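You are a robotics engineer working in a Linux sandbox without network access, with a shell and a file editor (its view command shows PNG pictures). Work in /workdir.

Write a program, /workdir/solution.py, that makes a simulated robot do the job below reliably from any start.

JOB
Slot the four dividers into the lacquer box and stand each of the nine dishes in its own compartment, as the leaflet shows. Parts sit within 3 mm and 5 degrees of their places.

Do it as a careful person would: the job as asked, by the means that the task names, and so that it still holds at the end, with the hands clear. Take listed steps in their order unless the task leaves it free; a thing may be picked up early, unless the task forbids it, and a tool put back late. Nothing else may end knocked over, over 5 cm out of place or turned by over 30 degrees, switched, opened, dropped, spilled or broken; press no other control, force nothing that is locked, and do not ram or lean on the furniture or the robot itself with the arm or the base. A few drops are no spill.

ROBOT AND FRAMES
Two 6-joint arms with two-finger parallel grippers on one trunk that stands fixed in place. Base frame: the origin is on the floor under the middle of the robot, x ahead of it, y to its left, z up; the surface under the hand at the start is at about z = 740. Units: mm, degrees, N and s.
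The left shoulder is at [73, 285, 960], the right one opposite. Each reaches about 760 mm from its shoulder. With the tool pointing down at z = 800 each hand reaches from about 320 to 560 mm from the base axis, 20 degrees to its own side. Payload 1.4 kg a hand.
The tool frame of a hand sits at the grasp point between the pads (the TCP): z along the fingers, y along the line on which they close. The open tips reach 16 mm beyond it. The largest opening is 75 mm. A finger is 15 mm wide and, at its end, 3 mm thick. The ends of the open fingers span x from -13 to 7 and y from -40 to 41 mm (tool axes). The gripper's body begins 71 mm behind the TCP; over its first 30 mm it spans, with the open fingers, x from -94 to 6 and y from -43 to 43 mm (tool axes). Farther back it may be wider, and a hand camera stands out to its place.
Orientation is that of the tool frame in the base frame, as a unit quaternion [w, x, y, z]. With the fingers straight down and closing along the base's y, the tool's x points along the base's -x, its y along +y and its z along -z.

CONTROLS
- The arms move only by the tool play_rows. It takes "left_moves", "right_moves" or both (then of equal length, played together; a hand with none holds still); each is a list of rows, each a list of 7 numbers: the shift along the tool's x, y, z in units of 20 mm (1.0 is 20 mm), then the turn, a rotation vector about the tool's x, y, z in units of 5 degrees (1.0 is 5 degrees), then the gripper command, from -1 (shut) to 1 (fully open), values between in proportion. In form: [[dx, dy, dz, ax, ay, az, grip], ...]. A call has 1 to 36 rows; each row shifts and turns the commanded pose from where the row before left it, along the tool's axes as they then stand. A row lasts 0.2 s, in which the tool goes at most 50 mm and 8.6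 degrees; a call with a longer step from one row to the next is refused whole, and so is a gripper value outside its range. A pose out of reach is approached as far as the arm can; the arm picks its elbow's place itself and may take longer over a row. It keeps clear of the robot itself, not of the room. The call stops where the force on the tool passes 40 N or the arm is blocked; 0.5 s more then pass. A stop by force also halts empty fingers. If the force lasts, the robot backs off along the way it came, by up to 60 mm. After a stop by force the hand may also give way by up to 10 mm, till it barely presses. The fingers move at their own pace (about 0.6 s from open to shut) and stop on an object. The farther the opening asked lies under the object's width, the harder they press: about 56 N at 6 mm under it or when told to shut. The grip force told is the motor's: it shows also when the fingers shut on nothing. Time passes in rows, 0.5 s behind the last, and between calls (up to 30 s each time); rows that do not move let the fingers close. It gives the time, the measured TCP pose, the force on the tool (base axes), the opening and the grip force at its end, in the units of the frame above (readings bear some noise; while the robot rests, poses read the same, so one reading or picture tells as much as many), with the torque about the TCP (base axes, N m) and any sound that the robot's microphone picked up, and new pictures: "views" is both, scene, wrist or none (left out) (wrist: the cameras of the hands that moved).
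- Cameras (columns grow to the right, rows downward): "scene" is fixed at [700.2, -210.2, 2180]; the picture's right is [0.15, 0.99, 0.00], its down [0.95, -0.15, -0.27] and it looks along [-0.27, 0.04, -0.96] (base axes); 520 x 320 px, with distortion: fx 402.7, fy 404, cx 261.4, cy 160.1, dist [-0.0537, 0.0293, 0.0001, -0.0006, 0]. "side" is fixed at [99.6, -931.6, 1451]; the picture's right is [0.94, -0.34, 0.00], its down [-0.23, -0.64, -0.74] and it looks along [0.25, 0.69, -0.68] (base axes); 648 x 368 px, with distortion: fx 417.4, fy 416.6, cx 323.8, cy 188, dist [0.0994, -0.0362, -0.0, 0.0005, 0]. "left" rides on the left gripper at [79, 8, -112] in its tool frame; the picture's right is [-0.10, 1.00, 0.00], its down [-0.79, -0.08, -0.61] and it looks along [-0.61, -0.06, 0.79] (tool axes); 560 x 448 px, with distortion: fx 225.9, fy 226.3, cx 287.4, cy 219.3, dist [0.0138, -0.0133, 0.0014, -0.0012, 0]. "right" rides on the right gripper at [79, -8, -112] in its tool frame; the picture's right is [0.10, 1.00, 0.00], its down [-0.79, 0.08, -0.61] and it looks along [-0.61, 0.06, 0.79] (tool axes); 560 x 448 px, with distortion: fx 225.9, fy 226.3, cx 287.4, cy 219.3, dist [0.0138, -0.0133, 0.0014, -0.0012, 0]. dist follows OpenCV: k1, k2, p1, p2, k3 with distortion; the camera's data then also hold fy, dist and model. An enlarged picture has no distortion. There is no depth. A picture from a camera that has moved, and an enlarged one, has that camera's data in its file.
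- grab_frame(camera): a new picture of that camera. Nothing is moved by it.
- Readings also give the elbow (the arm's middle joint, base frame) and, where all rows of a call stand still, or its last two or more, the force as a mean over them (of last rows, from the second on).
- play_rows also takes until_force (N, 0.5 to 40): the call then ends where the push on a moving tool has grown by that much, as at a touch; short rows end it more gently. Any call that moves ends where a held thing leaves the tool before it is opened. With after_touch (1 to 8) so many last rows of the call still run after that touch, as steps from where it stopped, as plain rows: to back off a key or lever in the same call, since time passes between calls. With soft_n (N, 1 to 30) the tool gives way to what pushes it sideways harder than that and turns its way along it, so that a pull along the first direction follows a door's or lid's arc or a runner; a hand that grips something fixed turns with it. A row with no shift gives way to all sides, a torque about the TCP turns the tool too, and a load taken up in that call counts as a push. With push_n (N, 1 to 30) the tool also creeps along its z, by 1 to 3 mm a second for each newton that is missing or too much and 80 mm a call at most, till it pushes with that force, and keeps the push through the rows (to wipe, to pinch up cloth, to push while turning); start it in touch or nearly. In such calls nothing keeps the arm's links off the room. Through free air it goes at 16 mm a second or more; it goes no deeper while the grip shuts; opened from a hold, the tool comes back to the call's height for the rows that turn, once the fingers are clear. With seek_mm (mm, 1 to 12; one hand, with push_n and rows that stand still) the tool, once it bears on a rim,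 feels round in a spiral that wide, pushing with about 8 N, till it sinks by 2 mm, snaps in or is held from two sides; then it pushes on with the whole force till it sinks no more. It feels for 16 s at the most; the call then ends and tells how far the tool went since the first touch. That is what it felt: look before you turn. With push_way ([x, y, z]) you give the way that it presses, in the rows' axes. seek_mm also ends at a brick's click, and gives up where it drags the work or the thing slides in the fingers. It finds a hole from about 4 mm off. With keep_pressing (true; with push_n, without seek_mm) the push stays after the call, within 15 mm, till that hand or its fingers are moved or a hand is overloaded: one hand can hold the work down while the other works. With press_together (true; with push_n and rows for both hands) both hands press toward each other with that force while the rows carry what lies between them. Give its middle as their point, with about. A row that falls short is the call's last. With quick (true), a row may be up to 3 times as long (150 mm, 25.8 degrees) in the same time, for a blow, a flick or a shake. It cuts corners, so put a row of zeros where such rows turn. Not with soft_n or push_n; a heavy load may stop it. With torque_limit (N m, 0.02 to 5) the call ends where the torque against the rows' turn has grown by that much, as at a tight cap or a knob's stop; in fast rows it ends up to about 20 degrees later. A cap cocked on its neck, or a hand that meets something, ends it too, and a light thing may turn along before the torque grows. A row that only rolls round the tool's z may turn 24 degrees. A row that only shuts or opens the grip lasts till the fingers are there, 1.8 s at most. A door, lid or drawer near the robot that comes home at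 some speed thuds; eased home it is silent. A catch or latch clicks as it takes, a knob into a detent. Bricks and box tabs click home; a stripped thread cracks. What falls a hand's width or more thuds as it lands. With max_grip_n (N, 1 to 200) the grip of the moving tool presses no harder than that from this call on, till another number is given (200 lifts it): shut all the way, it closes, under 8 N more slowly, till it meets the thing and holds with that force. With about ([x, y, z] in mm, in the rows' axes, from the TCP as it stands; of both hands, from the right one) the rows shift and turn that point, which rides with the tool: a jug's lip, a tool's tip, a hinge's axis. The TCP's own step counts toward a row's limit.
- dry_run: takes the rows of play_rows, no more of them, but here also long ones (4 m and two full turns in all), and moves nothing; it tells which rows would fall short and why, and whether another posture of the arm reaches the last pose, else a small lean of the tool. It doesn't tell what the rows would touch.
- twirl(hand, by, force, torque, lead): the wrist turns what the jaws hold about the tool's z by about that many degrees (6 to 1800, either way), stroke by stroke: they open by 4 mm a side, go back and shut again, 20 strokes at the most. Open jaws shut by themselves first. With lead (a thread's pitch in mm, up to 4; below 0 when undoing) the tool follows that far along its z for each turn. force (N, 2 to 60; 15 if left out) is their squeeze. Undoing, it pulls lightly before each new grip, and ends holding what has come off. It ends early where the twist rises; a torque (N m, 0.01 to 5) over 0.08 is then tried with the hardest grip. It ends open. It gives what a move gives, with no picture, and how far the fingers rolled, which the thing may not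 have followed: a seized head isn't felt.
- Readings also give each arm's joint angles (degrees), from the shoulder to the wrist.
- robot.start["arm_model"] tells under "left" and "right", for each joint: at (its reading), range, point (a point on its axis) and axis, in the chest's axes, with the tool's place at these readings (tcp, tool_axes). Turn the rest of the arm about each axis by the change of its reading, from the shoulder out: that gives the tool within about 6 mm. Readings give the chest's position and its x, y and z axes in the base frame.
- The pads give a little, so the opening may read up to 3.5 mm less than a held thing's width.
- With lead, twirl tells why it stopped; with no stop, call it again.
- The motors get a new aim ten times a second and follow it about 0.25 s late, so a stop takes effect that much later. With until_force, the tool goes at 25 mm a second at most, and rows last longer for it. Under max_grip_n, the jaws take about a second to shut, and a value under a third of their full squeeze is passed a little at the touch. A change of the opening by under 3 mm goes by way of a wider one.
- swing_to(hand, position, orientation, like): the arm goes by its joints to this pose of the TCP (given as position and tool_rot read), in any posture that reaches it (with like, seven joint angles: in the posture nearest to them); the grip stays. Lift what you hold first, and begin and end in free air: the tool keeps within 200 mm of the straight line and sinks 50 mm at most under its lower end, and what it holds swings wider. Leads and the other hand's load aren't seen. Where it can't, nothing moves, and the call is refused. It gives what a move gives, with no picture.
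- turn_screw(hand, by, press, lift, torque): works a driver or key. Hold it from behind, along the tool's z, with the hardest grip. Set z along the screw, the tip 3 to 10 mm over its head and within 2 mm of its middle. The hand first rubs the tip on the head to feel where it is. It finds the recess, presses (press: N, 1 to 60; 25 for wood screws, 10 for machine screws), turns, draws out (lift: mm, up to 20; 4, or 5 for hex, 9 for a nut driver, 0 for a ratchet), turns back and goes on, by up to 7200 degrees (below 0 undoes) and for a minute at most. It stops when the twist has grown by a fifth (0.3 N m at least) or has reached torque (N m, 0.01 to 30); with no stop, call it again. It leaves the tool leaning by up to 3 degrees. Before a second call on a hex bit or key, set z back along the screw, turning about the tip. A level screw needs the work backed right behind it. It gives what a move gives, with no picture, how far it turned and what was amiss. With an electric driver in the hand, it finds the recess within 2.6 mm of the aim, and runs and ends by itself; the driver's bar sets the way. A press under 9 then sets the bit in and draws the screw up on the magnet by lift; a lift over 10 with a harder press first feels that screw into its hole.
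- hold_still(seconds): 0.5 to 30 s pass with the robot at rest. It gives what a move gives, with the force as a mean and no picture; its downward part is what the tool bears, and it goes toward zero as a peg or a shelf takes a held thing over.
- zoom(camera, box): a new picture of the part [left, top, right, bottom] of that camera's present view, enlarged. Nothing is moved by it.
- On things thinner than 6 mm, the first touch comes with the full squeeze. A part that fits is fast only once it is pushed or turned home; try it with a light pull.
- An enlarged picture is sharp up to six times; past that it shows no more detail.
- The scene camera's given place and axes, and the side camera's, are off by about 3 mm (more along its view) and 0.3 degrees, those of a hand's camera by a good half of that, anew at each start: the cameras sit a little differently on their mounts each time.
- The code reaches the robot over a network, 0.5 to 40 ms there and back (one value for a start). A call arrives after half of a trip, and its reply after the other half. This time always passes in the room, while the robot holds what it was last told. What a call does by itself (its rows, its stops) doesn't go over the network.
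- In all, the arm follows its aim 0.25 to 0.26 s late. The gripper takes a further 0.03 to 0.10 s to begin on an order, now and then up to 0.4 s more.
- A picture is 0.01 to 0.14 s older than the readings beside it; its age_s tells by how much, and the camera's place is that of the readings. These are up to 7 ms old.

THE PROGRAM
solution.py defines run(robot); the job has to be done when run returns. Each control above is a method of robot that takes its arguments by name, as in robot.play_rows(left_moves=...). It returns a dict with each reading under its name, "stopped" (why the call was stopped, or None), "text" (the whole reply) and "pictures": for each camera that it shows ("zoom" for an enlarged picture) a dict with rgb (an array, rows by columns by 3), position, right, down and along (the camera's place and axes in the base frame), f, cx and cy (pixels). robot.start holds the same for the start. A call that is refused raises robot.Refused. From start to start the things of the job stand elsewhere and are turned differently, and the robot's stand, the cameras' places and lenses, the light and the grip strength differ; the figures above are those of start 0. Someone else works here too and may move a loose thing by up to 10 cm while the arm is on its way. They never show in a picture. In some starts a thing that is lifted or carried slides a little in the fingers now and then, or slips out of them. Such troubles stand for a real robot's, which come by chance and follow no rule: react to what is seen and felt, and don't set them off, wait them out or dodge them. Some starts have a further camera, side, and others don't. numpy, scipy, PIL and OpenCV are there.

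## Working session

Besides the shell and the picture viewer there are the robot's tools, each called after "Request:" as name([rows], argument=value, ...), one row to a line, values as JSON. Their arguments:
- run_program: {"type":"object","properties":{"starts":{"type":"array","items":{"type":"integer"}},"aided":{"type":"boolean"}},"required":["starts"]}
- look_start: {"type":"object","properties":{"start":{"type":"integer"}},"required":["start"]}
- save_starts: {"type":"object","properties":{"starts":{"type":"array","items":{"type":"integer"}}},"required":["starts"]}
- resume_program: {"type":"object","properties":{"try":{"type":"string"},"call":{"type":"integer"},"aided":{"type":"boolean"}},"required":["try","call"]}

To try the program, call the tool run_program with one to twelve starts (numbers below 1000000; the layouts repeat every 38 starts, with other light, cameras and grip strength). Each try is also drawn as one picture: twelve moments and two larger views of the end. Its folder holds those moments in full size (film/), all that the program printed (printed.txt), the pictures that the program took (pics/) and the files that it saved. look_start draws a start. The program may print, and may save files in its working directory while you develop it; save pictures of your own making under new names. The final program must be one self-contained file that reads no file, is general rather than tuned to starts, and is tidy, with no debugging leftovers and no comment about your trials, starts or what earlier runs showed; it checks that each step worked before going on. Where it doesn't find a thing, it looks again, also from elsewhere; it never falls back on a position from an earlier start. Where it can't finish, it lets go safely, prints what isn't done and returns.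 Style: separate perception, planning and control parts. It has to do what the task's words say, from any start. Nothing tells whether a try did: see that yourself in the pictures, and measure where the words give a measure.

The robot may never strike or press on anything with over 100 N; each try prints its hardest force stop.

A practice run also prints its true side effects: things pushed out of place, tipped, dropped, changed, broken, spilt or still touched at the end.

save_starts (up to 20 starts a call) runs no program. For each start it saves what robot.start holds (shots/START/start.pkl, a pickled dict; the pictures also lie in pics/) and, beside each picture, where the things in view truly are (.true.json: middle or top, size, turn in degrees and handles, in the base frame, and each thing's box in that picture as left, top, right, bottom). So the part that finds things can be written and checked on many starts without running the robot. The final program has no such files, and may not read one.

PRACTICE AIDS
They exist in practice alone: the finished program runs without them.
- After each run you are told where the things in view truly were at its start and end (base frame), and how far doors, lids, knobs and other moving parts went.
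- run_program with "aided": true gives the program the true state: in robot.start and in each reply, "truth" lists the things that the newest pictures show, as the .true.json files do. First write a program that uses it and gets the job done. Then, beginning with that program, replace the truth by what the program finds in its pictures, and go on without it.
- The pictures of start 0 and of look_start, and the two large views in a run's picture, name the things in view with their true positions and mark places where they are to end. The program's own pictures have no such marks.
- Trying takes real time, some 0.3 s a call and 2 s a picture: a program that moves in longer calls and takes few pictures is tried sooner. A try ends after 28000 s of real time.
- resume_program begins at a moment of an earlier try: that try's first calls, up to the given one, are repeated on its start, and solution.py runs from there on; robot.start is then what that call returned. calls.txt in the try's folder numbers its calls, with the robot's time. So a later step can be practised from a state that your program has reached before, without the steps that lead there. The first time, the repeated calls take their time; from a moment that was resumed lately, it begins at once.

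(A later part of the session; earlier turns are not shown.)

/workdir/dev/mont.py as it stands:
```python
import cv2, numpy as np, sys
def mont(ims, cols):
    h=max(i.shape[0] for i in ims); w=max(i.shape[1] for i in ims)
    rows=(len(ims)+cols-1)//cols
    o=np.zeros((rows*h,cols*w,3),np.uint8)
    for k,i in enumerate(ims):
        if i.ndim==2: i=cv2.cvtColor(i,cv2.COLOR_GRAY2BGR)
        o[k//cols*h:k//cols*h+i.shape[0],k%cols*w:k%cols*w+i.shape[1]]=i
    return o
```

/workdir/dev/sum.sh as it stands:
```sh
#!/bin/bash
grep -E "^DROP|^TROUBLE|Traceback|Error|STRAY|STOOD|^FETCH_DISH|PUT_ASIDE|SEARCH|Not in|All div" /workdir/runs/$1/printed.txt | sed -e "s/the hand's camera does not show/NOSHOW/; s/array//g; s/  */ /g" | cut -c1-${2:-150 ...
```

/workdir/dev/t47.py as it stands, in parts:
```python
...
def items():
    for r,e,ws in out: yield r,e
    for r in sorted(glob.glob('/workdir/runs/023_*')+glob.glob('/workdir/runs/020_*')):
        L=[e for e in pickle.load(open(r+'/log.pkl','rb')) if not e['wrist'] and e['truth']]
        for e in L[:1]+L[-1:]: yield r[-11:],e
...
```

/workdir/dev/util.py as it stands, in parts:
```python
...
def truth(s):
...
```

```bash
cd /workdir/dev; python3 ov.py 027; for s in 45 50 73; do echo == $s; ./sum.sh 027_start$s 150 | grep -v "^FETCH_DISH\|STOOD"; done; echo == 53; ./sum.sh 027_start53 150 | head -70
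```

```text
027_start45 <c25 nosee box> <c29 nosee box> <c63 box has moved> PLAI123 + PLAI148 + BLAC179 + BLAC206 + BLAC231 <c243 dropped> BLAC269 =2.8 BLAC289 =3.0 BLAC316 =1.3 EGG335 =437.0 EGG372 <c382 dropped> EGG408 =247.5 EGG426 =3.8 EGG446 =1.1 KELP467 <c480 dropped> KELP506 =1.2 FISH530 =0.8 PRAW548 =1.4 CHES569 =0.9 LOTU588 =1.1 SALM606 =0.9 CARR627 =1.5 All dividers and dishes are in their places.
027_start50 PLAI63 + PLAI94 <c106 left row 9 SLIP [462. 314. 825.] 0.0> PLAI119 + BLAC146 + BLAC175 + BLAC202 =0.8 EGG223 <c230 egg roll dish has not come up with fingers> <c231 right row 1 SLIP [ 427. -194. 827.] 9.9> EGG271 =4.8 EGG288 =2.0 EGG308 =1.1 KELP329 <c339 dropped> KELP365 =3.0 KELP390 =1.2 FISH409 =361.4 FISH434 =0.6 PRAW453 =0.2 CHES472 <c482 dropped> CHES508 =5.7 CHES528 =1.6 LOTU549 =0.5 SALM572 <c582 dropped> SALM608 <c619 right row 6 SLIP [ 362. -103. 814.] 21.2> SALM646 =202.1 SALM661 =1.1 CARR679 =0.5 All dividers and dishes are in their places.
027_start53 PLAI64 + PLAI98 + BLAC128 + BLAC162 + BLAC193 =0.9 EGG212 <c224 dropped> EGG250 =6.3 EGG272 =2.3 EGG295 =0.3 KELP312 =0.4 FISH329 <c339 dropped> FISH385 <c387 nosee fish cake dish> FISH414 =275.3 FISH433 =0.4 PRAW452 =0.3 CHES473 <c475 nosee chestnut dish> <c538 chestnut dish is nowhere to be seen> CHES551 <c555 nosee chestnut dish> <c618 chestnut dish is nowhere to be seen> CHES631 <c635 nosee chestnut dish> <c698 chestnut dish is nowhere to be seen> CHES711 <c715 nosee chestnut dish> <c778 chestnut dish is nowhere to be seen> CHES791 <c798 nosee chestnut dish> <c861 chestnut dish is nowhere to be seen> CHES874 <c878 nosee chestnut dish> <c939 chestnut dish is nowhere to be seen> Not in place: chestnut dish, lotus root dish, salmon roe dish, carrot dish
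027_start73 PLAI58 + PLAI87 + BLAC122 + BLAC152 + BLAC180 <c192 dropped> BLAC219 <c239 nosee black bean dish> BLAC267 =0.8 EGG285 =0.4 KELP305 <c318 dropped> KELP344 =1.3 FISH371 =1.0 PRAW392 =0.5 CHES409 <c419 dropped> CHES446 =0.6 LOTU465 =3.1 LOTU487 =1.3 SALM508 =1.3 CARR529 =0.9 All dividers and dishes are in their places.
== 45
TROUBLE c25 NOSHOW the box where it was [403. -6. 832.] 75.0
TROUBLE c29 NOSHOW the box where it was [353. 20. 824.] 75.0
TROUBLE c63 the box has moved [145. 418. 973.] 75.0
DROP black bean [-17.12 -13.47]
TROUBLE c243 dropped [403. 13. 854.] 61.2
SEARCH_DISH black bean c256
 STRAY #79 black bean [408. 40. 772.7] (([418.85, 40.53, 777.57]), 59, ([0.85, 0.15, 0.51])) [426.0, 42.0, 774.0] 57
DROP egg roll [-50.75 78.89]
TROUBLE c382 dropped [374. 106. 854.] 61.0
SEARCH_DISH egg roll c395
 STRAY #109 egg roll [339. 100. 772.7] (([339.92, 103.46, 772.7 ]), 91, ([-1. , -0.01, -0.02])) [346.0, 103.0, 772.0] 89
DROP kelp roll [ 7.47 -50.8 ]
TROUBLE c480 dropped [433. -25. 857.] 61.2
SEARCH_DISH kelp roll c493
 STRAY #129 kelp roll [438. -53. 772.7] (([437.51, -54.14, 772.7 ]), 91, ([ 0.03, -1. , -0.02])) [444.0, -52.0, 772.0] 89
All dividers and dishes are in their places.
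== 50
TROUBLE c106 the left arm was stopped: stopped in row 9 (left hand): the held thing left the tool; the commanded [462. 314. 825.] 0.0
TROUBLE c230 the egg roll dish has not come up with the fingers [ 427. -194. 827.] 27.9
TROUBLE c231 the right arm was stopped: stopped in row 1 (right hand): the held thing left the tool; the commande [ 427. -194. 827.] 9.9
SEARCH_DISH egg roll c244
 STRAY #74 egg roll [ 429.75 -188.08 768. ] (([ 430.11, -184.41, 753.66]), 9, ([-0.08, -0.14, 0.99])) [426.0, -192.0, 764.0] 0
SEARCH_DISH kelp roll c257
 STRAY #76 kelp roll [ 470.92 -248.98 768. ] (([ 467.62, -250.64, 763.91]), 1, ([-0.01, 0.01, 1. ])) [467.0, -252.0, 764.0] 0
DROP kelp roll [-104.43 13.5 ]
TROUBLE c339 dropped [344. 10. 853.] 61.0
SEARCH_DISH kelp roll c352
 STRAY #99 kelp roll [390. 7. 772.7] (([386.59, 9.15, 772.7 ]), 89, ([ 1. , -0.04, 0.02])) [384.0, 5.0, 772.0] 89
DROP chestnut [-104.18 8.62]
TROUBLE c482 dropped [347. 6. 855.] 61.0
SEARCH_DISH chestnut c495
 STRAY #133 chestnut [390. 1. 772.7] (([386.86, 4.09, 777.26]), 81, ([0.99, 0.06, 0.15])) [382.0, -1.0, 772.0] 89
DROP salmon roe [-68.53 -51.63]
TROUBLE c582 dropped [380. -55. 855.] 61.0
SEARCH_DISH salmon roe c595
 STRAY #156 salmon roe [360. -89. 772.7] (([358.92, -94.25, 772.7 ]), 92, ([-0.11, -0.99, -0.03])) [357.0, -97.0, 772.0] 89
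TROUBLE c619 the right arm was stopped: stopped in row 6 (right hand): the held thing left the tool; the commande [ 362. -103. 814.] 21.2
SEARCH_DISH salmon roe c633
 STRAY #160 salmon roe [360. -89. 772.7] (([355.09, -95.78, 772.7 ]), 91, ([ 0.02, -1. , -0.02])) [353.0, -99.0, 772.0] 89
All dividers and dishes are in their places.
== 73
DROP black bean [-78.36 -59.1 ]
TROUBLE c192 dropped [215. -56. 856.] 61.2
SEARCH_DISH black bean c205
 STRAY #61 black bean [219. -83. 772.7] (([217.39, -85.03, 772.71]), 91, ([-0.06, -1. , -0.01])) [222.0, -85.0, 772.0] 89
TROUBLE c239 NOSHOW the black bean dish where it was [ 367. -210. 856.] 61.2
SEARCH_DISH black bean c253
 STRAY #67 black bean [ 374.48 -216.48 768. ] (([ 372.17, -215.94, 763.24]), 0, ([-0., 0., 1.])) [378.0, -216.0, 764.0] 0
DROP kelp roll [-17.68 22.93]
TROUBLE c318 dropped [279. 20. 855.] 61.2
SEARCH_DISH kelp roll c331
 STRAY #84 kelp roll [306. -5. 772.7] (([303.84, -6.02, 772.7 ]), 92, ([ 0.13, -0.99, -0.03])) [308.0, -7.0, 772.0] 89
DROP chestnut [ -49.19 -118.6 ]
TROUBLE c419 dropped [ 243. -117. 860.] 60.8
SEARCH_DISH chestnut c432
 STRAY #107 chestnut [ 239.67 -116.69 773. ] (([ 244.92, -116.16, 791.09]), 0, ([ 0.01, -0. , 1. ])) [249.0, -115.0, 790.0] 0
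All dividers and dishes are in their places.
== 53
FETCH_DISH black bean c193
 STOOD black bean [ 0.85 -0.18 0.06] 0.2 true [0.96 0.29]
FETCH_DISH egg roll c212
DROP egg roll [ 1.16 -31.83]
TROUBLE c224 dropped [341. -82. 855.] 61.0
SEARCH_DISH egg roll c237
 STRAY #72 egg roll [342. -50. 772.7] (([343.45, -51.27, 772.7 ]), 89, ([0.01, 1. , 0.02])) [344.0, -51.0, 772.0] 89
FETCH_DISH egg roll c250
 STOOD egg roll [-4.82 -4.08 0.16] 0.4 true [-4.68 -4.12]
FETCH_DISH egg roll c272
 STOOD egg roll [-1.78 -1.39 0.11] 0.5 true [-1.84 -0.96]
FETCH_DISH egg roll c295
 STOOD egg roll [ 0.3 -0.15 0.11] 0.4 true [0.1 0.14]
FETCH_DISH kelp roll c312
 STOOD kelp roll [-0.16 -0.35 0.06] 0.2 true [0.24 0.04]
FETCH_DISH fish cake c329
DROP fish cake [ -83.13 -104.32]
TROUBLE c339 dropped [ 259. -145. 856.] 61.0
SEARCH_DISH fish cake c352
 STRAY #100 fish cake [ 266.19 -105.87 773. ] None [267.0, -105.0, 772.0] 89
 STRAY #101 fish cake [ 266.19 -105.87 773. ] None [267.0, -105.0, 772.0] 89
 STRAY #102 fish cake [639. 700. 772.7] None [267.0, -105.0, 772.0] 89
 STRAY #103 fish cake [ 120. -776. 772.7] None [267.0, -105.0, 772.0] 89
 STRAY #105 fish cake [ 180. -635. 772.7] None [267.0, -105.0, 772.0] 89
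 STRAY #106 fish cake [ 180. -635. 772.7] None [267.0, -105.0, 772.0] 89
 STRAY #107 fish cake [ 447. -782. 772.7] None [267.0, -105.0, 772.0] 89
 STRAY #108 fish cake [ 447. -782. 772.7] (([ 447.03, -769.85, 792.52]), 74, ([0.75, 0.6 , 0.27])) [267.0, -105.0, 772.0] 89
FETCH_DISH fish cake c385
TROUBLE c387 NOSHOW the fish cake dish where it was [ 449. -758. 842.] 62.8
SEARCH_DISH fish cake c400
 STRAY #112 fish cake [ 266.18 -105.87 773. ] (([ 267.54, -108.78, 772.7 ]), 92, ([ 0.02, 1. , -0.03])) [267.0, -105.0, 772.0] 89
FETCH_DISH fish cake c414
 STOOD fish cake [ 21.65 -274.41 -3.11] 1.7 true [ 24.29 -275. ]
FETCH_DISH fish cake c433
 STOOD fish cake [-0.35 -0.22 0.05] 0.2 true [-0.14 0.1 ]
FETCH_DISH prawn c452
 STOOD prawn [0.26 0.02 0.06] 0.3 true [0. 0.]
FETCH_DISH chestnut c473
TROUBLE c475 NOSHOW the chestnut dish where it was [ 186. -267. 832.] 63.1
SEARCH_DISH chestnut c489
 STRAY #140 chestnut [ 435. -299. 772.7] None [177.0, -268.0, 760.0] 0
 STRAY #141 chestnut [ 435. -299. 772.7] None [177.0, -268.0, 760.0] 0
 STRAY #144 chestnut [ 270. -107. 772.7] None [177.0, -268.0, 760.0] 0
 STRAY #145 chestnut [ 270. -107. 772.7] None [177.0, -268.0, 760.0] 0
TROUBLE c538 the chestnut dish is nowhere to be seen [502. 459. 931.] 75.0
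FETCH_DISH chestnut c551
TROUBLE c555 NOSHOW the chestnut dish where it was [ 179. -267. 830.] 63.1
SEARCH_DISH chestnut c569
 STRAY #160 chestnut [ 438. -296. 772.7] None [177.0, -268.0, 760.0] 0
 STRAY #161 chestnut [ 438. -296. 772.7] None [177.0, -268.0, 760.0] 0
 STRAY #164 chestnut [ 270. -107. 772.7] None [177.0, -268.0, 760.0] 0
 STRAY #165 chestnut [ 270. -107. 772.7] None [177.0, -268.0, 760.0] 0
TROUBLE c618 the chestnut dish is nowhere to be seen [501. 460. 928.] 75.0
FETCH_DISH chestnut c631
TROUBLE c635 NOSHOW the chestnut dish where it was [ 186. -265. 832.] 62.9
SEARCH_DISH chestnut c649
 STRAY #180 chestnut [ 438. -299. 772.7] None [177.0, -268.0, 760.0] 0
 STRAY #181 chestnut [ 438. -299. 772.7] None [177.0, -268.0, 760.0] 0
 STRAY #184 chestnut [ 267. -107. 772.7] None [177.0, -268.0, 760.0] 0
 STRAY #185 chestnut [ 267. -107. 772.7] None [177.0, -268.0, 760.0] 0
TROUBLE c698 the chestnut dish is nowhere to be seen [502. 459. 930.] 75.0
FETCH_DISH chestnut c711
TROUBLE c715 NOSHOW the chestnut dish where it was [ 187. -267. 834.] 63.1
SEARCH_DISH chestnut c729
 STRAY #200 chestnut [ 438. -296. 772.7] None [177.0, -268.0, 760.0] 0
 STRAY #201 chestnut [ 438. -296. 772.7] None [177.0, -268.0, 760.0] 0
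 STRAY #204 chestnut [ 270. -107. 772.7] None [177.0, -268.0, 760.0] 0
 STRAY #205 chestnut [ 270. -107. 772.7] None [177.0, -268.0, 760.0] 0
TROUBLE c778 the chestnut dish is nowhere to be seen [502. 460. 931.] 75.0
FETCH_DISH chestnut c791
```

```bash
cd /workdir/dev; grep -n -A14 "FETCH_DISH chestnut" ../runs/027_start53/printed.txt | cut -c1-190 | head -70; grep -B3 "FETCH_DISH chestnut" ../runs/027_start53/printed.txt | grep PLAN | cut -c1-200; cat ../src/p0_base.py | sed -n 1,200p
```

```text
440:FETCH_DISH chestnut c473
441-   #129 c475 dish 0.00/0 [ 0.  0. -0. -0.  0.  0.]
442-TROUBLE c475 the hand's camera does not show the chestnut dish where it was [ 186. -267.  832.] 63.1
443-Setback: the hand's camera does not show the chestnut dish where it was
444-SURVEY #130 c489 box [346.09 -47.45] -3.1 bars 0 + 4 dishes 9 placed 5 leaflet True |blac[ 0.3 -0.7] |egg [-0.4 -0.2] |fish[-0.5 -0.9] |praw[-0.1 -0. ] |kelp[-1.   0.1]
445-SEARCH_DISH chestnut c489
446-EXAMINE chestnut c499
447-EXAMINE chestnut c501
448-   #132 c501 dish 1.00/158 [-0.09  0.31 -0.    0.   -0.   -0.  ]
449-   #132 c501 dish 0.99/121 [ 1.26 -1.02 -0.   -0.   -0.   -0.  ]
450-   #132 c501 dish 0.93/95 [-0.62 -0.37 -0.   -0.    0.   -0.  ]
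451-EXAMINE chestnut c503
452-   #133 c503 dish 0.97/152 [ 0.15  0.32  0.   -0.   -0.   -0.  ]
453-   #133 c503 dish 1.00/112 [ 0.77  0.66 -0.   -0.    0.   -0.  ]
454-   #133 c503 dish 1.00/88 [ 1.03  0.4  -0.    0.   -0.    0.  ]
--
512:FETCH_DISH chestnut c551
513-   #149 c555 dish 0.12/32 [ 1.29 -7.37  0.07  0.   -0.   -0.  ]
514-TROUBLE c555 the hand's camera does not show the chestnut dish where it was [ 179. -267.  830.] 63.1
515-Setback: the hand's camera does not show the chestnut dish where it was
516-SURVEY #150 c569 box [346.09 -47.46] -3.1 bars 0 + 4 dishes 9 placed 5 leaflet True |blac[ 0.3 -0.7] |egg [-0.4 -0.2] |fish[-0.5 -0.9] |praw[-0.1 -0. ] |kelp[-1.   0.1]
517-SEARCH_DISH chestnut c569
518-EXAMINE chestnut c579
519-EXAMINE chestnut c581
520-   #152 c581 dish 1.00/158 [ 0.17 -0.21 -0.    0.   -0.   -0.  ]
521-   #152 c581 dish 0.99/120 [ 1.26  0.08  0.   -0.   -0.   -0.  ]
522-   #152 c581 dish 0.94/95 [-0.87 -0.4  -0.   -0.    0.   -0.  ]
523-EXAMINE chestnut c583
524-   #153 c583 dish 0.99/153 [-0.28 -0.32  0.   -0.   -0.   -0.  ]
525-   #153 c583 dish 1.00/113 [ 0.96  1.27 -0.   -0.    0.   -0.  ]
526-   #153 c583 dish 1.00/88 [ 0.96  0.88 -0.   -0.   -0.   -0.  ]
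--
588:FETCH_DISH chestnut c631
589-   #169 c635 dish 0.00/0 [ 0.  0. -0.  0. -0. -0.]
590-TROUBLE c635 the hand's camera does not show the chestnut dish where it was [ 186. -265.  832.] 62.9
591-Setback: the hand's camera does not show the chestnut dish where it was
592-SURVEY #170 c649 box [346.09 -47.46] -3.1 bars 0 + 4 dishes 9 placed 5 leaflet True |blac[ 0.3 -0.7] |egg [-0.4 -0.2] |fish[-0.5 -0.9] |praw[-0.1 -0. ] |kelp[-1.   0.1]
593-SEARCH_DISH chestnut c649
594-EXAMINE chestnut c659
595-EXAMINE chestnut c661
596-   #172 c661 dish 0.99/158 [-0.31 -0.46 -0.    0.   -0.   -0.  ]
597-   #172 c661 dish 1.00/118 [ 1.01 -0.16 -0.   -0.   -0.   -0.  ]
598-   #172 c661 dish 0.93/95 [-1.09 -0.61 -0.   -0.    0.   -0.  ]
599-EXAMINE chestnut c663
600-   #173 c663 dish 0.99/153 [ 0.25  0.04  0.   -0.   -0.   -0.  ]
601-   #173 c663 dish 1.00/112 [ 0.96  0.6  -0.   -0.   -0.   -0.  ]
602-   #173 c663 dish 1.00/91 [ 1.27  0.23 -0.    0.   -0.   -0.  ]
--
663:FETCH_DISH chestnut c711
664-   #189 c715 dish 0.00/0 [-0.  0.  0.  0.  0.  0.]
665-TROUBLE c715 the hand's camera does not show the chestnut dish where it was [ 187. -267.  834.] 63.1
666-Setback: the hand's camera does not show the chestnut dish where it was
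667-SURVEY #190 c729 box [346.09 -47.45] -3.1 bars 0 + 4 dishes 9 placed 5 leaflet True |blac[ 0.3 -0.7] |egg [-0.4 -0.2] |fish[-0.5 -0.9] |praw[-0.1 -0. ] |kelp[-1.   0.1]
668-SEARCH_DISH chestnut c729
669-EXAMINE chestnut c739
670-EXAMINE chestnut c741
671-   #192 c741 dish 1.00/159 [ 1.3   0.18 -0.   -0.   -0.   -0.  ]
672-   #192 c741 dish 0.99/112 [ 1.26 -1.16 -0.   -0.   -0.   -0.  ]
673-   #192 c741 dish 0.93/99 [-0.65  0.8  -0.   -0.    0.   -0.  ]
674-EXAMINE chestnut c743
675-   #193 c743 dish 1.00/153 [-0.55  0.01  0.   -0.   -0.   -0.  ]
676-   #193 c743 dish 1.00/112 [-0.07  0.32 -0.   -0.   -0.   -0.  ]
677-   #193 c743 dish 0.99/88 [ 0.24  0.12 -0.    0.   -0.    0.  ]
--
740:FETCH_DISH chestnut c791
741-   #209 c795 dish 1.00/63 [-5.03 -4.27 -2.65  0.08  0.09  0.  ]
742-      step [-0.91  3.3   2.4  -5.51 -0.52  1.11] miss [-0.77 -0.66  0.08 -0.09  0.28  0.13] F [-0.  1. -0.]
743-      step [ 0.22  7.3  -0.19 -6.42  0.01  0.  ] miss [ 1.34  0.13 -0.54 -0.14  0.98  0.35] F [0. 0. 0.]
744-   #210 c798 dish 0.00/0 [-0. -0.  0.  0.  0. -0.]
745-TROUBLE c798 the hand's camera does not show the chestnut dish where it was [ 178. -271.  777.] 62.9
 PLAN spin 0 right lean -15 cost 11.0 firm 1 yaw 0 at [ 0.  0. 31.] via None
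 PLAN spin 0 right lean -20 cost 12.2 firm 1 yaw 0 at [ 0.  0. 31.] via None
 PLAN spin 0 right lean -15 cost 13.2 firm 1 yaw 0 at [ 0.  0. 31.] via None
 PLAN spin 0 right lean -15 cost 13.2 firm 1 yaw 0 at [ 0.  0. 31.] via None
 PLAN spin 0 right lean -15 cost 14.4 firm 1 yaw 0 at [ 0.  0. 31.] via None
 PLAN spin 0 right lean -15 cost 14.4 firm 1 yaw 0 at [ 0.  0. 31.] via None
 PLAN spin 0 right lean -25 cost 15.1 firm 1 yaw 0 at [ 0.  0. 31.] via None
 PLAN spin 0 right lean -25 cost 15.1 firm 1 yaw 0 at [ 0.  0. 31.] via None
 PLAN spin 0 right lean -15 cost 16.4 firm 1 yaw 0 at [ 0.  0. 31.] via None
 PLAN spin 0 right lean -15 cost 16.4 firm 1 yaw 0 at [ 0.  0. 31.] via None
"""Fill the New Year box: four dividers into their slots, then nine dishes into their compartments.

The fixed camera gives the layout of the table. The hand cameras give the true pose of the hand, the box and
the held part, by fitting the known shapes to edges in the picture, and every fine move is closed over them.
Lengths are in mm, angles in degrees, poses are 4 x 4 matrices.
"""
import itertools
from dataclasses import dataclass, field, replace
from functools import partial

import cv2
import numpy as np
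from scipy.optimize import least_squares
from scipy.sparse.csgraph import dijkstra
from scipy.spatial.transform import Rotation

# ======================================================================================================
# The parts, the robot and plain geometry
# ======================================================================================================

TABLE_Z, TRAY_Z = 740.0, 744.0
WORK_AREA = ((60, -800), (980, 720))

# The box's frame lies in the middle of its underside, with x toward the back row.
BOX_OUTER, BOX_INNER, BOX_LINER = 122.55, 119.2, 115.7
BOX_TOP, BOX_FLOOR = 30.0, 7.0
SLOT_AT, SLOT_HALF = 39.5, 2.8

# A divider's frame lies in the middle of its lower edge, with x along it.
BAR_HALF, BAR_SIDE, BAR_TOP = 118.5, 2.5, 23.0
NOTCH_MOUTH = 4.9
BAR_CLIP = ((78, -7, 0), (100, 7, 9))       # the tray holds each end in such a clip

# A dish's frame lies in the middle of its foot.
DISH_RADIUS, DISH_MOUTH, DISH_RIM, DISH_TOP = 25.7, 22.7, 35.5, 40.0
DISH_HIP, DISH_FOOT = (24.3, 7.7), (19.0, 0.2)      # radius and height of the wall's lower edge and of the foot ring
DISH_MIDDLE = np.array([0.0, 0.0, 26.0])            # where the pads take it
DISH_WEIGHT = 0.8
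FALLEN = 8.0                                        # tilted by more than this, it does not stand on its foot

# The leaflet's frame lies in the middle of its lower edge, with x toward its back.
LEAFLET_HALF, LEAFLET_LENGTH, LEAFLET_LEAN = 210.0, 297.0, 27.0

# The arm: first axis, shoulder offset, upper arm, forearm (with its crank), wrist link and wrist centre to TCP.
ARM_ROOT = {"left": np.array([60.0, 300.0, 960.0]), "right": np.array([60.0, -300.0, 960.0])}
SHOULDER, UPPER_ARM, FOREARM, CRANK, WRIST = 20.0, 264.0, 252.24, 13.76, 74.0
WRIST_TO_TCP = np.array([44.0, 0.0, 166.33])
JOINT_MIN = np.array([-148.0, -88.0, CRANK, -88.0, -88.0, -118.0])
JOINT_MAX = np.array([148.0, 118.0, 175.0, 88.0, 88.0, 118.0])
TOOL_DOWN = np.diag([-1.0, 1.0, -1.0])
FULL_OPENING = 75.0
HAND_CAMERA = np.array([82.0, 0.0, -116.0])
ARM_PLATE = ((-65, -420, 833), (166, 420, 893))     # the arms stand on it; the robot keeps 9 mm clear of it

# A finger in sections, from its tip up: z, least x and thickness. Its edge toward the camera is straight.
FINGER = np.array([[16, -6, 3], [0, -22, 6], [-20, -45, 12], [-45, -95, 21], [-57, -95, 24]], float)
FINGER_FRONT = 6.5

X, Y, Z = np.eye(3)
inv = np.linalg.inv


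def turn(vector):
    """Rotation matrices from rotation vectors."""
    return Rotation.from_rotvec(np.array(vector, float), degrees=True).as_matrix()


def turn_of(matrix):
    """The rotation vector of a rotation or a pose."""
    return Rotation.from_matrix(np.array(matrix[..., :3, :3])).as_rotvec(degrees=True)


def pose(position=(0, 0, 0), rotation=np.eye(3)):
    position = np.asarray(position, float)
    result = np.zeros(np.broadcast_shapes(position.shape[:-1], rotation.shape[:-2]) + (4, 4))
    result[..., :3, :3], result[..., :3, 3], result[..., 3, 3] = rotation, position, 1.0
    return result


def level_pose(position, yaw):
    return pose(position, turn(Z * yaw))


def nudge(step):
    """The pose for a small shift and turn, given as six numbers."""
    return pose(step[:3], turn(step[3:6]))


def raised(frame, height):
    return pose(Z * height) @ frame


def apply(frame, points):
    return np.asarray(points, float) @ frame[:3, :3].T + frame[:3, 3]


def wrap(angle, period=360.0):
    return (angle + period / 2) % period - period / 2


def bearing(vector):
    return np.degrees(np.arctan2(vector[1], vector[0]))


def yaw_of(frame):
    return bearing(frame[:3, 0])


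def tilt_of(frame):
    return np.degrees(np.arccos(np.clip(frame[2, 2], -1, 1)))


def distance(first, second):
    return np.linalg.norm((first - second)[:3, 3])


def upright(dish):
    """The pose of a dish if it were set upright about its middle."""
    return pose(apply(dish, DISH_MIDDLE) - DISH_MIDDLE)


def unit(vectors):
    return vectors / (np.linalg.norm(vectors, axis=-1, keepdims=True) + 1e-12)


def circle(count):
    angles = np.arange(count) * 2 * np.pi / count
    return np.stack([np.cos(angles), np.sin(angles), 0 * angles], -1)


def forward(side, joints):
    """The tool's pose for the joints: swing, shoulder, elbow, wrist pitch, wrist side, roll."""
    swing, shoulder, elbow, pitch, sideways, roll = joints
    links = np.radians([shoulder, shoulder + elbow - CRANK, shoulder + elbow + pitch])
    lengths = np.array([UPPER_ARM, FOREARM, WRIST])
    plane, nod, tip, spin = turn([Z * swing, Y * (shoulder + elbow + pitch - 180), X * sideways, Z * roll])
    wrist = ARM_ROOT[side] + plane @ [SHOULDER + lengths @ np.sin(links), 0, lengths @ np.cos(links)]
    rotation = plane @ nod @ tip @ spin @ TOOL_DOWN
    return pose(wrist + rotation @ WRIST_TO_TCP, rotation)


def inverse(side, tool):
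    """The joints for one or many tool poses; NaN where the arm is too short."""
    wrist = tool[..., :3, 3] - tool[..., :3, :3] @ WRIST_TO_TCP - ARM_ROOT[side]
    swing = np.arctan2(wrist[..., 1], wrist[..., 0])
    hand = turn(-np.degrees(swing)[..., None] * Z) @ tool[..., :3, :3] @ TOOL_DOWN
    nod = np.arctan2(hand[..., 0, 2], hand[..., 2, 2])
    sideways = -np.arcsin(np.clip(hand[..., 1, 2], -1, 1))
    roll = np.arctan2(hand[..., 1, 0], hand[..., 1, 1])
    out = np.hypot(wrist[..., 0], wrist[..., 1]) - SHOULDER + WRIST * np.sin(nod)
    up = wrist[..., 2] + WRIST * np.cos(nod)
    cosine = (out ** 2 + up ** 2 - UPPER_ARM ** 2 - FOREARM ** 2) / (2 * UPPER_ARM * FOREARM)
    bend = np.arccos(np.where(np.abs(cosine) <= 1, cosine, np.nan))
    shoulder = np.arctan2(out, up) - np.arctan2(FOREARM * np.sin(bend), UPPER_ARM + FOREARM * np.cos(bend))
    elbow = bend + np.radians(CRANK)
    return np.degrees(np.stack([swing, shoulder, elbow, nod - shoulder - elbow + np.pi, sideways, roll], -1))


def twist(start, end):
    """The shift and the turn, in base axes, that lead from one pose to another."""
    return np.concatenate([end[:3, 3] - start[:3, 3], turn_of(end[:3, :3] @ start[:3, :3].T)])


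def joint_jacobian(place, joints):
    here = place(joints)
    return np.stack([twist(here, place(joints + 0.01 * axis)) for axis in np.eye(6)], 1) / 0.01
```

```bash
cd /workdir/dev; python3 show.py 027_start53 129,149,209,210 1; cat ../src/p1_edges.py ../src/p2_shapes.py
```

```text
# ======================================================================================================
# Perception: pictures, and shapes fitted to their edges
# ======================================================================================================

class View:
    """A picture with its camera. The pose is the given one until a better one is put in its place."""

    def __init__(self, picture):
        self.rgb = picture["rgb"].astype(np.float32)
        self.smooth = cv2.GaussianBlur(self.rgb, (0, 0), 0.7)
        self.size = np.array(self.rgb.shape[1::-1])
        left, _, right = np.linalg.svd(np.column_stack([picture["right"], picture["down"], picture["along"]]))
        self.pose = self.given = pose(picture["position"], left @ right)
        self.focal = np.array([picture["f"], picture.get("fy", picture["f"])])
        self.centre = np.array([picture["cx"], picture["cy"]])
        self.distortion = np.asarray(picture.get("dist", np.zeros(5)), float)
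        self.hidden = np.zeros(self.rgb.shape[:2], np.uint8)

    def project(self, points):
        local = (np.asarray(points, float) - self.pose[:3, 3]) @ self.pose[:3, :3]
        x, y = np.moveaxis(local[..., :2] / np.maximum(local[..., 2:], 0.5), -1, 0)
        k1, k2, p1, p2, k3 = self.distortion
        r2 = x * x + y * y
        gain = 1 + r2 * (k1 + r2 * (k2 + r2 * k3))
        bent = np.stack([x * gain + 2 * p1 * x * y + p2 * (r2 + 2 * x * x),
                         y * gain + 2 * p2 * x * y + p1 * (r2 + 2 * y * y)], -1)
        return np.where((r2 < 3)[..., None], bent, np.stack([x, y], -1)) * self.focal + self.centre

    def on_plane(self, pixels, height):
        """Where the rays through these pixels meet a level plane."""
        flat = (np.asarray(pixels, float).reshape(-1, 1, 2) - self.centre) / self.focal
        flat = cv2.undistortPoints(flat, np.eye(3), self.distortion).reshape(-1, 2)
        rays = np.column_stack([flat, np.ones(len(flat))]) @ self.pose[:3, :3].T
        return self.pose[:3, 3] + rays * ((height - self.pose[2, 3]) / rays[:, 2:])

    def shows(self, pixels, hidden=None):
        inside = ((pixels >= 2) & (pixels <= self.size - 3)).all(-1)
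        column, row = np.moveaxis(np.clip(np.rint(pixels), 0, self.size - 1).astype(int), -1, 0)
        return inside & ((self.hidden if hidden is None else hidden)[row, column] == 0)

    def colours(self, pixels, image=None):
        return cv2.remap(self.smooth if image is None else image, pixels.astype(np.float32), None,
                         cv2.INTER_LINEAR, borderMode=cv2.BORDER_REPLICATE)

    def covered(self, solids, margin=3):
        """The part of the picture that these convex solids cover."""
        mask = np.zeros_like(self.hidden)
        for corners in solids:
            ahead = corners[(corners - self.pose[:3, 3]) @ self.pose[:3, 2] > 8]
            if len(ahead) > 2:
                outline = cv2.convexHull(np.rint(self.project(ahead)).astype(np.int32))
                cv2.fillConvexPoly(mask, outline, 1)
                cv2.polylines(mask, [outline], True, 1, 2 * margin)
        return mask


# An edge sample is four vectors: its place, the edge's direction, the side toward which the colour measure
# grows, and that measure as weights on red, green and blue. ANY_CHANGE takes every change of colour.
REDNESS, BLUENESS, WOODINESS = np.array([1.0, -1.0, 0.0]), np.array([-0.6, 0.0, 1.0]), np.array([0.7, 0.0, -0.7])
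LIGHTNESS, GLOW, ANY_CHANGE = np.array([0.0, 1.0, 0.0]), np.array([1.0, 0.0, 0.0]), np.zeros(3)


def edge_samples(places, along, toward, measure):
    return np.stack(np.broadcast_arrays(np.asarray(places, float), along, toward, measure), 1)


def edge_line(start, end, toward, measure, spacing=3.0):
    start, end = np.array(start, float), np.array(end, float)
    count = max(2, int(round(np.linalg.norm(end - start) / spacing)) + 1)
    return edge_samples(np.linspace(start, end, count), unit(end - start), toward, measure)


def moved_edges(frame, edges):
    result = edges.copy()
    result[:, :3] = edges[:, :3] @ frame[:3, :3].T
    result[:, 0] += frame[:3, 3]
    return result


@dataclass
class Fit:
    pose: np.ndarray
    share: float        # of the edge samples in view, the part that lies on an edge of the picture
    count: int          # edge samples in view

    def holds(self, share, count=20):
        return self.share >= share and self.count >= count


def edge_candidates(view, pixels, normals, measures, reach, hidden, keep=5):
    """Offsets along each normal at which the picture has an edge of the right kind, and a weight for each."""
    steps = np.arange(-np.ceil(reach) - 1.5, np.ceil(reach) + 1.6, 0.5)
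    across = pixels[:, None] + steps[:, None] * normals[:, None]
    beside = normals[:, None, ::-1] * [1, -1]
    profile = sum(view.colours(across + k * beside) for k in (-1, 0, 1)) / 3
    slope = profile[:, 4:] - profile[:, :-4]
    strength = np.where(measures.any(1)[:, None], np.einsum("nsc,nc->ns", slope, measures),
                        0.7 * np.linalg.norm(slope, axis=2))
    before, here, after = strength[:, :-2], strength[:, 1:-1], strength[:, 2:]
    peaks = np.where((here >= before) & (here > after) & view.shows(across[:, 3:-3], hidden), here, 0)
    offsets = steps[3:-3] + 0.25 * (before - after) / np.minimum(before - 2 * here + after, -1e-6) * (peaks > 0)
    best = np.argsort(-peaks, axis=1)[:, :keep]
    peaks = np.maximum(np.take_along_axis(peaks, best, 1) - 3, 0)
    return np.take_along_axis(offsets, best, 1), peaks / (peaks + 8)


def anneal(starts, jacobian, offsets, weights, so_far, widths):
    """Pull each start onto the candidates by soft assignment; give the best step and each sample's support.

    Steps are in units of the guess's uncertainty, so the prior on the whole step is a unit normal.
    """
    steps = starts
    trust = min(1.0, 80 / len(jacobian))
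    pairs = (jacobian[:, :, None] * jacobian[:, None]).reshape(len(jacobian), -1)
    for width in widths:
        near = weights * np.exp(-0.5 * ((offsets - (steps @ jacobian.T)[..., None]) / width) ** 2)
        near *= trust / width ** 2 / (near.sum(-1, keepdims=True) + 0.15)
        normal = (near.sum(-1) @ pairs).reshape(-1, 6, 6) + np.eye(6)
        steps = np.linalg.solve(normal, ((near * offsets).sum(-1) @ jacobian - so_far)[..., None])[..., 0]
    support = (weights * np.exp(-0.5 * ((offsets - (steps @ jacobian.T)[..., None]) / (1.5 * widths[-1])) ** 2)).max(-1)
    best = np.argmax(2 * trust * support.sum(1) - 0.5 * ((steps + so_far) ** 2).sum(1))
    return steps[best], support[best]


def fit_shape(view, outline, guess, doubt, pivot=None, hidden=None):
    """Move a shape from its guessed pose onto the picture's edges.

    outline(eye) gives the shape's edge samples as seen from eye, both in the shape's frame. doubt tells how far
    the guess may be off, as a shift and a turn along the axes of pivot (the shape's own frame by default).
    """
    pivot = guess if pivot is None else pivot
    doubt, rest = np.asarray(doubt, float), inv(pivot) @ guess
    scatter = np.random.default_rng(0).normal(size=(48, 6)) * np.linspace(0, 1.6, 48)[:, None] ** 0.5
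    state, result = np.zeros(6), Fit(guess, 0.0, 0)

    def placed(amounts):
        return pivot @ nudge(amounts * doubt) @ rest

    for spread in (1.0, 0.2, 0.0):
        frame = placed(state)
        edges = outline(apply(inv(frame), view.pose[:3, 3]))
        edges = edges[view.shows(view.project(apply(frame, edges[:, 0])), hidden)]
        if len(edges) < 6:
            return Fit(guess, 0.0, len(edges))
        places, along, toward, measures = edges.transpose(1, 0, 2)
        pixels = view.project(apply(frame, places))
        normals = unit(view.project(apply(frame, places + 0.1 * along)) - pixels)[:, ::-1] * [1, -1]
        normals *= np.sign(((view.project(apply(frame, places + 0.1 * toward)) - pixels) * normals).sum(1))[:, None]
        jacobian = np.stack([((view.project(apply(placed(state + 0.01 * axis), places)) - pixels) * normals).sum(1)
                             for axis in np.eye(6)], 1) / 0.01
        unsure = spread * np.percentile(np.linalg.norm(jacobian, axis=1), 90)
        offsets, weights = edge_candidates(view, pixels, normals, measures, min(3 + 3 * unsure, 70), hidden)
        widths = np.geomspace(1 + 0.6 * unsure, 0.6 + 0.06 * unsure, 8 if spread else 4)
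        step, support = anneal(scatter[:48 if spread else 1] * spread, jacobian, offsets, weights, state, widths)
        state = state + step
        result = Fit(placed(state), float(np.mean(support > 0.2)), len(edges))
    return result


def best_fit(view, outline, guesses, doubt):
    return max((fit_shape(view, outline, guess, doubt) for guess in guesses),
               key=lambda fit: fit.share, default=Fit(np.eye(4), 0.0, 0))
BAR_CONTRAST = {("plain", "tray"): WOODINESS, ("plain", "box"): LIGHTNESS,
                ("black", "tray"): -BLUENESS, ("black", "box"): -REDNESS}
BAR_BLOOM = {"plain": 0.1, "black": -0.03}      # a light thing looks a little wider than it is, a dark one narrower


def box_outline(eye, filled=()):
    """The rim and the slots, and the top edges of the dividers that are in; filled lists (kind, pose)."""
    edges = []
    pieces = ((-113, -SLOT_AT - 7), (-SLOT_AT + 7, SLOT_AT - 7), (SLOT_AT + 7, 113))
    for quarter in range(4):
        wall = level_pose((0, 0, 0), 90 * quarter)
        lines = [edge_line((BOX_OUTER, -119, BOX_TOP), (BOX_OUTER, 119, BOX_TOP), X, LIGHTNESS, 4)
                 ] if eye @ wall[:3, 0] < BOX_OUTER else []
        lines += [edge_line((BOX_INNER, a, BOX_TOP), (BOX_INNER, b, BOX_TOP), -X, REDNESS, 4) for a, b in pieces]
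        for slot in (-SLOT_AT, SLOT_AT):
            mouth = apply(wall, (BOX_LINER, slot, 0))
            free = all(abs(apply(inv(frame), mouth)[1]) > 5 for _, frame in filled)
            if free and BOX_LINER - eye @ wall[:3, 0] > 0.2 * eye[2]:
                lines += [edge_line((BOX_LINER, slot + side * SLOT_HALF, 10), (BOX_LINER, slot + side * SLOT_HALF, 25),
                                    side * Y, GLOW) for side in (-1, 1)]
        edges.append(moved_edges(wall, np.concatenate(lines)))
    for kind, frame in filled:
        across = apply(inv(frame), eye)[1]
        for side in (-1, 1):
            if kind == "plain" or side * across < BAR_SIDE:
                toward, measure = (-side * Y, LIGHTNESS) if kind == "plain" else (side * Y, REDNESS)
                edges += [moved_edges(frame, edge_line((a, side * BAR_SIDE, BAR_TOP), (b, side * BAR_SIDE, BAR_TOP),
                                                       toward, measure, 4)) for a, b in pieces]
    return np.concatenate(edges)


def bar_outline(eye, kind, ground):
    """A divider's silhouette against the tray or the box, and the edges of its top face.

    Black lacquer mirrors the ground where it is seen at a grazing angle, and is as dark as its top where it is not.
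    """
    contrast = BAR_CONTRAST[kind, ground]
    half, middle = np.array([BAR_HALF, BAR_SIDE + BAR_BLOOM[kind], BAR_TOP / 2]), Z * BAR_TOP / 2
    edges = []
    for first, second in itertools.combinations((X, -X, Y, -Y, -Z, Z), 2):
        along = np.cross(first, second)
        seen = [(eye - middle) @ face > half @ np.abs(face) for face in (first, second)]
        crease = all(seen) and second[2] > 0
        if along.any() and (seen[0] != seen[1] or crease):
            centre, reach = middle + half * (first + second), (half - 0.8) * along
            line = edge_line(centre - reach, centre + reach, -first if seen[1] else -second,
                             ANY_CHANGE if crease else contrast, np.abs(along) @ (2.5, 0.4, 1.5))
            facing = unit(eye - line[:, 0]) @ (first if seen[0] else second)
            edges.append(line if kind == "plain" else line[facing < 0.35 if crease else facing > 0.15])
    edges = np.concatenate(edges)
    in_notch = (np.abs(np.abs(edges[:, 0, 0]) - SLOT_AT) < NOTCH_MOUTH) & ((edges[:, 0, 2] > 1) == (kind == "plain"))
    return edges[~in_notch]


def bar_ends_there(view, bar, kind, ground):
    """Whether the divider's colour stops at its near end. Its long edges fit as well when it lies farther along."""
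    inside = np.linspace((3 - BAR_HALF, 0, BAR_TOP), (8 - BAR_HALF, 0, BAR_TOP), 5)
    end_face_shows = apply(inv(bar), view.pose[:3, 3])[0] < -BAR_HALF
    beyond = inside - 11 * X - Z * BAR_TOP * end_face_shows
    on, off = np.median(view.colours(view.project(apply(bar, np.stack([inside, beyond])))), 1)
    return (on - off) @ BAR_CONTRAST[kind, ground] > 12


def dish_outline(eye, sunk=False):
    """Both edges of a dish's rim, as far as the food leaves them free, and its silhouette unless it is sunk in the box."""
    outward, aside = circle(72), np.hypot(*eye[:2]) + 1
    along, ahead = np.cross(Z, outward), outward @ eye
    steepness, behind = (eye[2] - DISH_RIM) / aside, -ahead / aside

    def arc(radius, height, shown):
        return edge_samples(outward * radius + Z * height, along, outward - Z, ANY_CHANGE)[shown]

    lip = DISH_RIM + np.clip(1 - steepness, 0, 0.9)     # it is rounded, so its outline lies higher when seen from the side
    edges = [arc(DISH_RADIUS, lip, behind < max(0.6 * steepness, -0.2)),
             arc(DISH_MOUTH, DISH_RIM, (behind < 0.4 * steepness - 0.1) & (steepness > 0))]
    (hip_radius, hip_height), (foot_radius, foot_height) = DISH_HIP, DISH_FOOT
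    if not sunk:
        foot = outward * foot_radius + Z * foot_height
        past_hip = (foot + (eye - foot) * hip_height / max(eye[2], hip_height))[:, :2]
        from_below = behind < -0.6 * steepness - 0.3
        edges += [arc(*DISH_HIP, (ahead > DISH_RADIUS + 0.2 * abs(eye[2])) | from_below),
                  arc(*DISH_FOOT, (np.linalg.norm(past_hip, axis=1) > hip_radius + 1) & (behind < -0.3) | from_below)]
    if abs(steepness) < 1.7:
        for side in (-1, 1):
            flank = turn(Z * side * np.degrees(np.arccos(DISH_RADIUS / aside))) @ unit(eye * [1, 1, 0])
            top, hip = flank * DISH_RADIUS + Z * DISH_RIM, flank * hip_radius + Z * hip_height
            edges.append(edge_line(top, (top + hip) / 2 if sunk else hip, flank, ANY_CHANGE, 2.2)[1:])
    return np.concatenate(edges)


def leaflet_outline(eye):
    up = turn(Y * LEAFLET_LEAN) @ Z * LEAFLET_LENGTH
    sides = [edge_line(side * LEAFLET_HALF, side * LEAFLET_HALF + up, -side, Z, 6) for side in (Y, -Y)]
    return np.concatenate(sides + [edge_line(-Y * LEAFLET_HALF, Y * LEAFLET_HALF, unit(up), Z, 6)])


def cuboid(low, high):
    return np.array([[x, y, z] for x in (low[0], high[0]) for y in (low[1], high[1]) for z in (low[2], high[2])], float)


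BAR_HULL = cuboid((-BAR_HALF, -BAR_SIDE, 0), (BAR_HALF, BAR_SIDE, BAR_TOP))
DISH_HULL, DISH_WALL, DISH_BASE, DISH_FOOD = (
    np.concatenate([circle(24) * radius + Z * height for radius, height in profile])
    for profile in (((DISH_RADIUS, 2), (DISH_RADIUS, DISH_RIM)), (DISH_HIP, (DISH_RADIUS, DISH_RIM)),
                    (DISH_FOOT, (DISH_FOOT[0], DISH_HIP[1])), ((DISH_MOUTH, DISH_RIM), (15, DISH_TOP))))
LEAFLET_HULL = np.array([turn(Y * LEAFLET_LEAN) @ (0, y * (LEAFLET_HALF + 5), z * (LEAFLET_LENGTH + 5))
                         for y in np.linspace(-1, 1, 9) for z in np.linspace(0, 1, 7)])
PLATE_HULL = np.array(list(itertools.product(*map(np.linspace, *ARM_PLATE, (8, 29, 2)))))


def finger_sections(opening, side):
    """The corners of each section of one finger, in the tool's frame."""
    return np.array([[(x, side * (opening / 2 + y), z) for x in (back, FINGER_FRONT) for y in (0, thickness)]
                     for z, back, thickness in FINGER])


def gripper_solids(tool, opening):
    solids = [cuboid((-95, -45, -100), (8, 45, -55))]
    for side in (-1, 1):
        sections = finger_sections(opening, side)
        solids += [np.concatenate(pair) for pair in zip(sections, sections[1:])]
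    return [apply(tool, solid) for solid in solids]


def finger_outline(eye, opening):
    """The fingers' silhouette as the hand's own camera sees it, in the tool's frame."""
    inner = [(-9, 0.56, 13), (-16, 0.61, 6), (-24.3, 1.17, -2), (-33.5, 2.13, -10), (-45, 3.32, -20)]
    outer = [(FINGER_FRONT, y, z) for y, z in
             ((2.8, 13), (4.13, 6), (5.61, -2), (6.9, -10), (10.52, -20), (14.81, -30), (18.9, -40))]
    chains = [(np.array(chain) + Y * opening / 2) * (1, side, 1) for side in (-1, 1) for chain in (inner, outer)]
    return np.concatenate([edge_samples(np.linspace(a, b, 5, endpoint=False), unit(b - a), Y, ANY_CHANGE)
                           for chain in chains for a, b in zip(chain, chain[1:])])
```

View /workdir/dev/a.png

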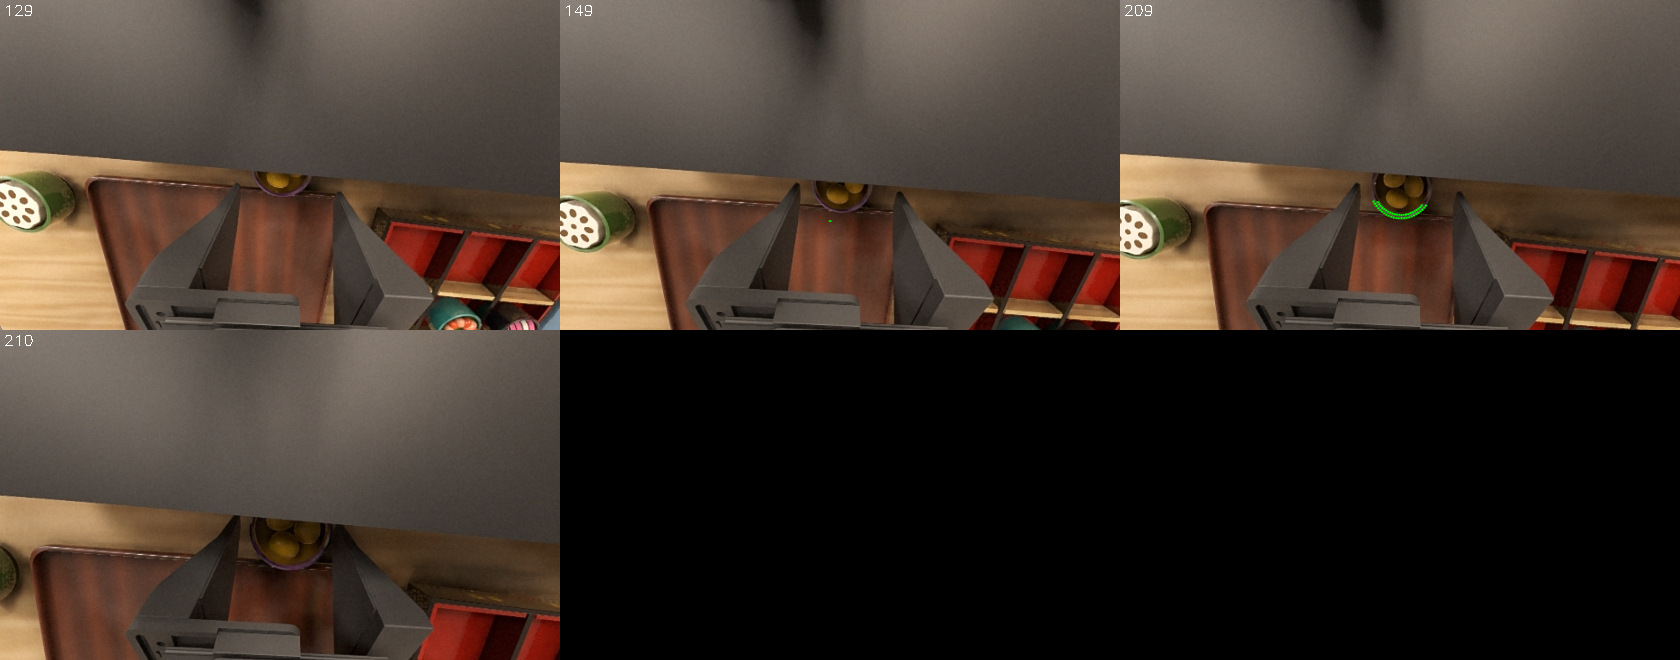

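```bash
cd /workdir/dev; cat util.py | head -30; cat > t50.py <<'E'
from lib import *
R=[];B=[]
for s in range(38):
    T=util.truth(s); T=T if isinstance(T,dict) else {t['name']:t for t in T}
    for n,t in T.items():
        c=t['centre']
        if 'dish' in n and c[0]<250: R.append((round(c[0]),round(c[1]),s,n))
        if 'box' in n: B.append((round(c[0]),round(c[1]),s))
print(sorted(R)); print(sorted(B))
E
python3 t50.py
```

```text
import json,pickle,glob,numpy as np
def truth(s):
    T={}
    out=[]
    for c in ['scene','side','left','right']:
        try: t=json.load(open(f'/workdir/shots/{s}/pics/000_{c}.true.json'))['things']
        except FileNotFoundError: continue
        for x in t:
            k=(x['name'],tuple(x['centre']))
            if k not in T: T[k]=1; out.append(x)
    return out
def start(s): return pickle.load(open(f'/workdir/shots/{s}/start.pkl','rb'))
[(177, -268, 15, 'chestnut dish'), (205, -291, 23, 'lotus root dish'), (228, -489, 15, 'lotus root dish'), (229, -547, 4, 'kelp roll dish'), (230, -384, 0, 'kelp roll dish'), (230, -373, 27, 'black bean dish'), (230, -308, 16, 'prawn dish'), (230, -246, 18, 'prawn dish'), (230, -235, 1, 'egg roll dish'), (233, -247, 29, 'prawn dish'), (235, -313, 21, 'prawn dish'), (245, -309, 35, 'carrot dish'), (248, -194, 31, 'prawn dish')]
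[(300, 1, 35), (302, -49, 21), (311, 13, 31), (315, -43, 4), (331, -53, 29), (346, -47, 15), (352, -57, 27), (360, -39, 18), (361, -103, 20), (363, -40, 13), (368, -85, 0), (370, -55, 1), (370, 55, 23), (371, -45, 16), (376, -29, 11), (388, -90, 5), (399, -31, 19), (404, -98, 33), (404, -47, 28), (405, -32, 36), (405, 9, 25), (412, -1, 37), (412, 0, 30), (414, 2, 26), (415, -40, 6), (415, 1, 3), (416, 3, 7), (420, -95, 9), (423, 49, 14), (424, -6, 8), (446, -6, 12), (457, -40, 10), (461, 48, 17), (466, -95, 24), (490, 6, 2), (506, -43, 34), (510, 52, 32), (532, 0, 22)]
```

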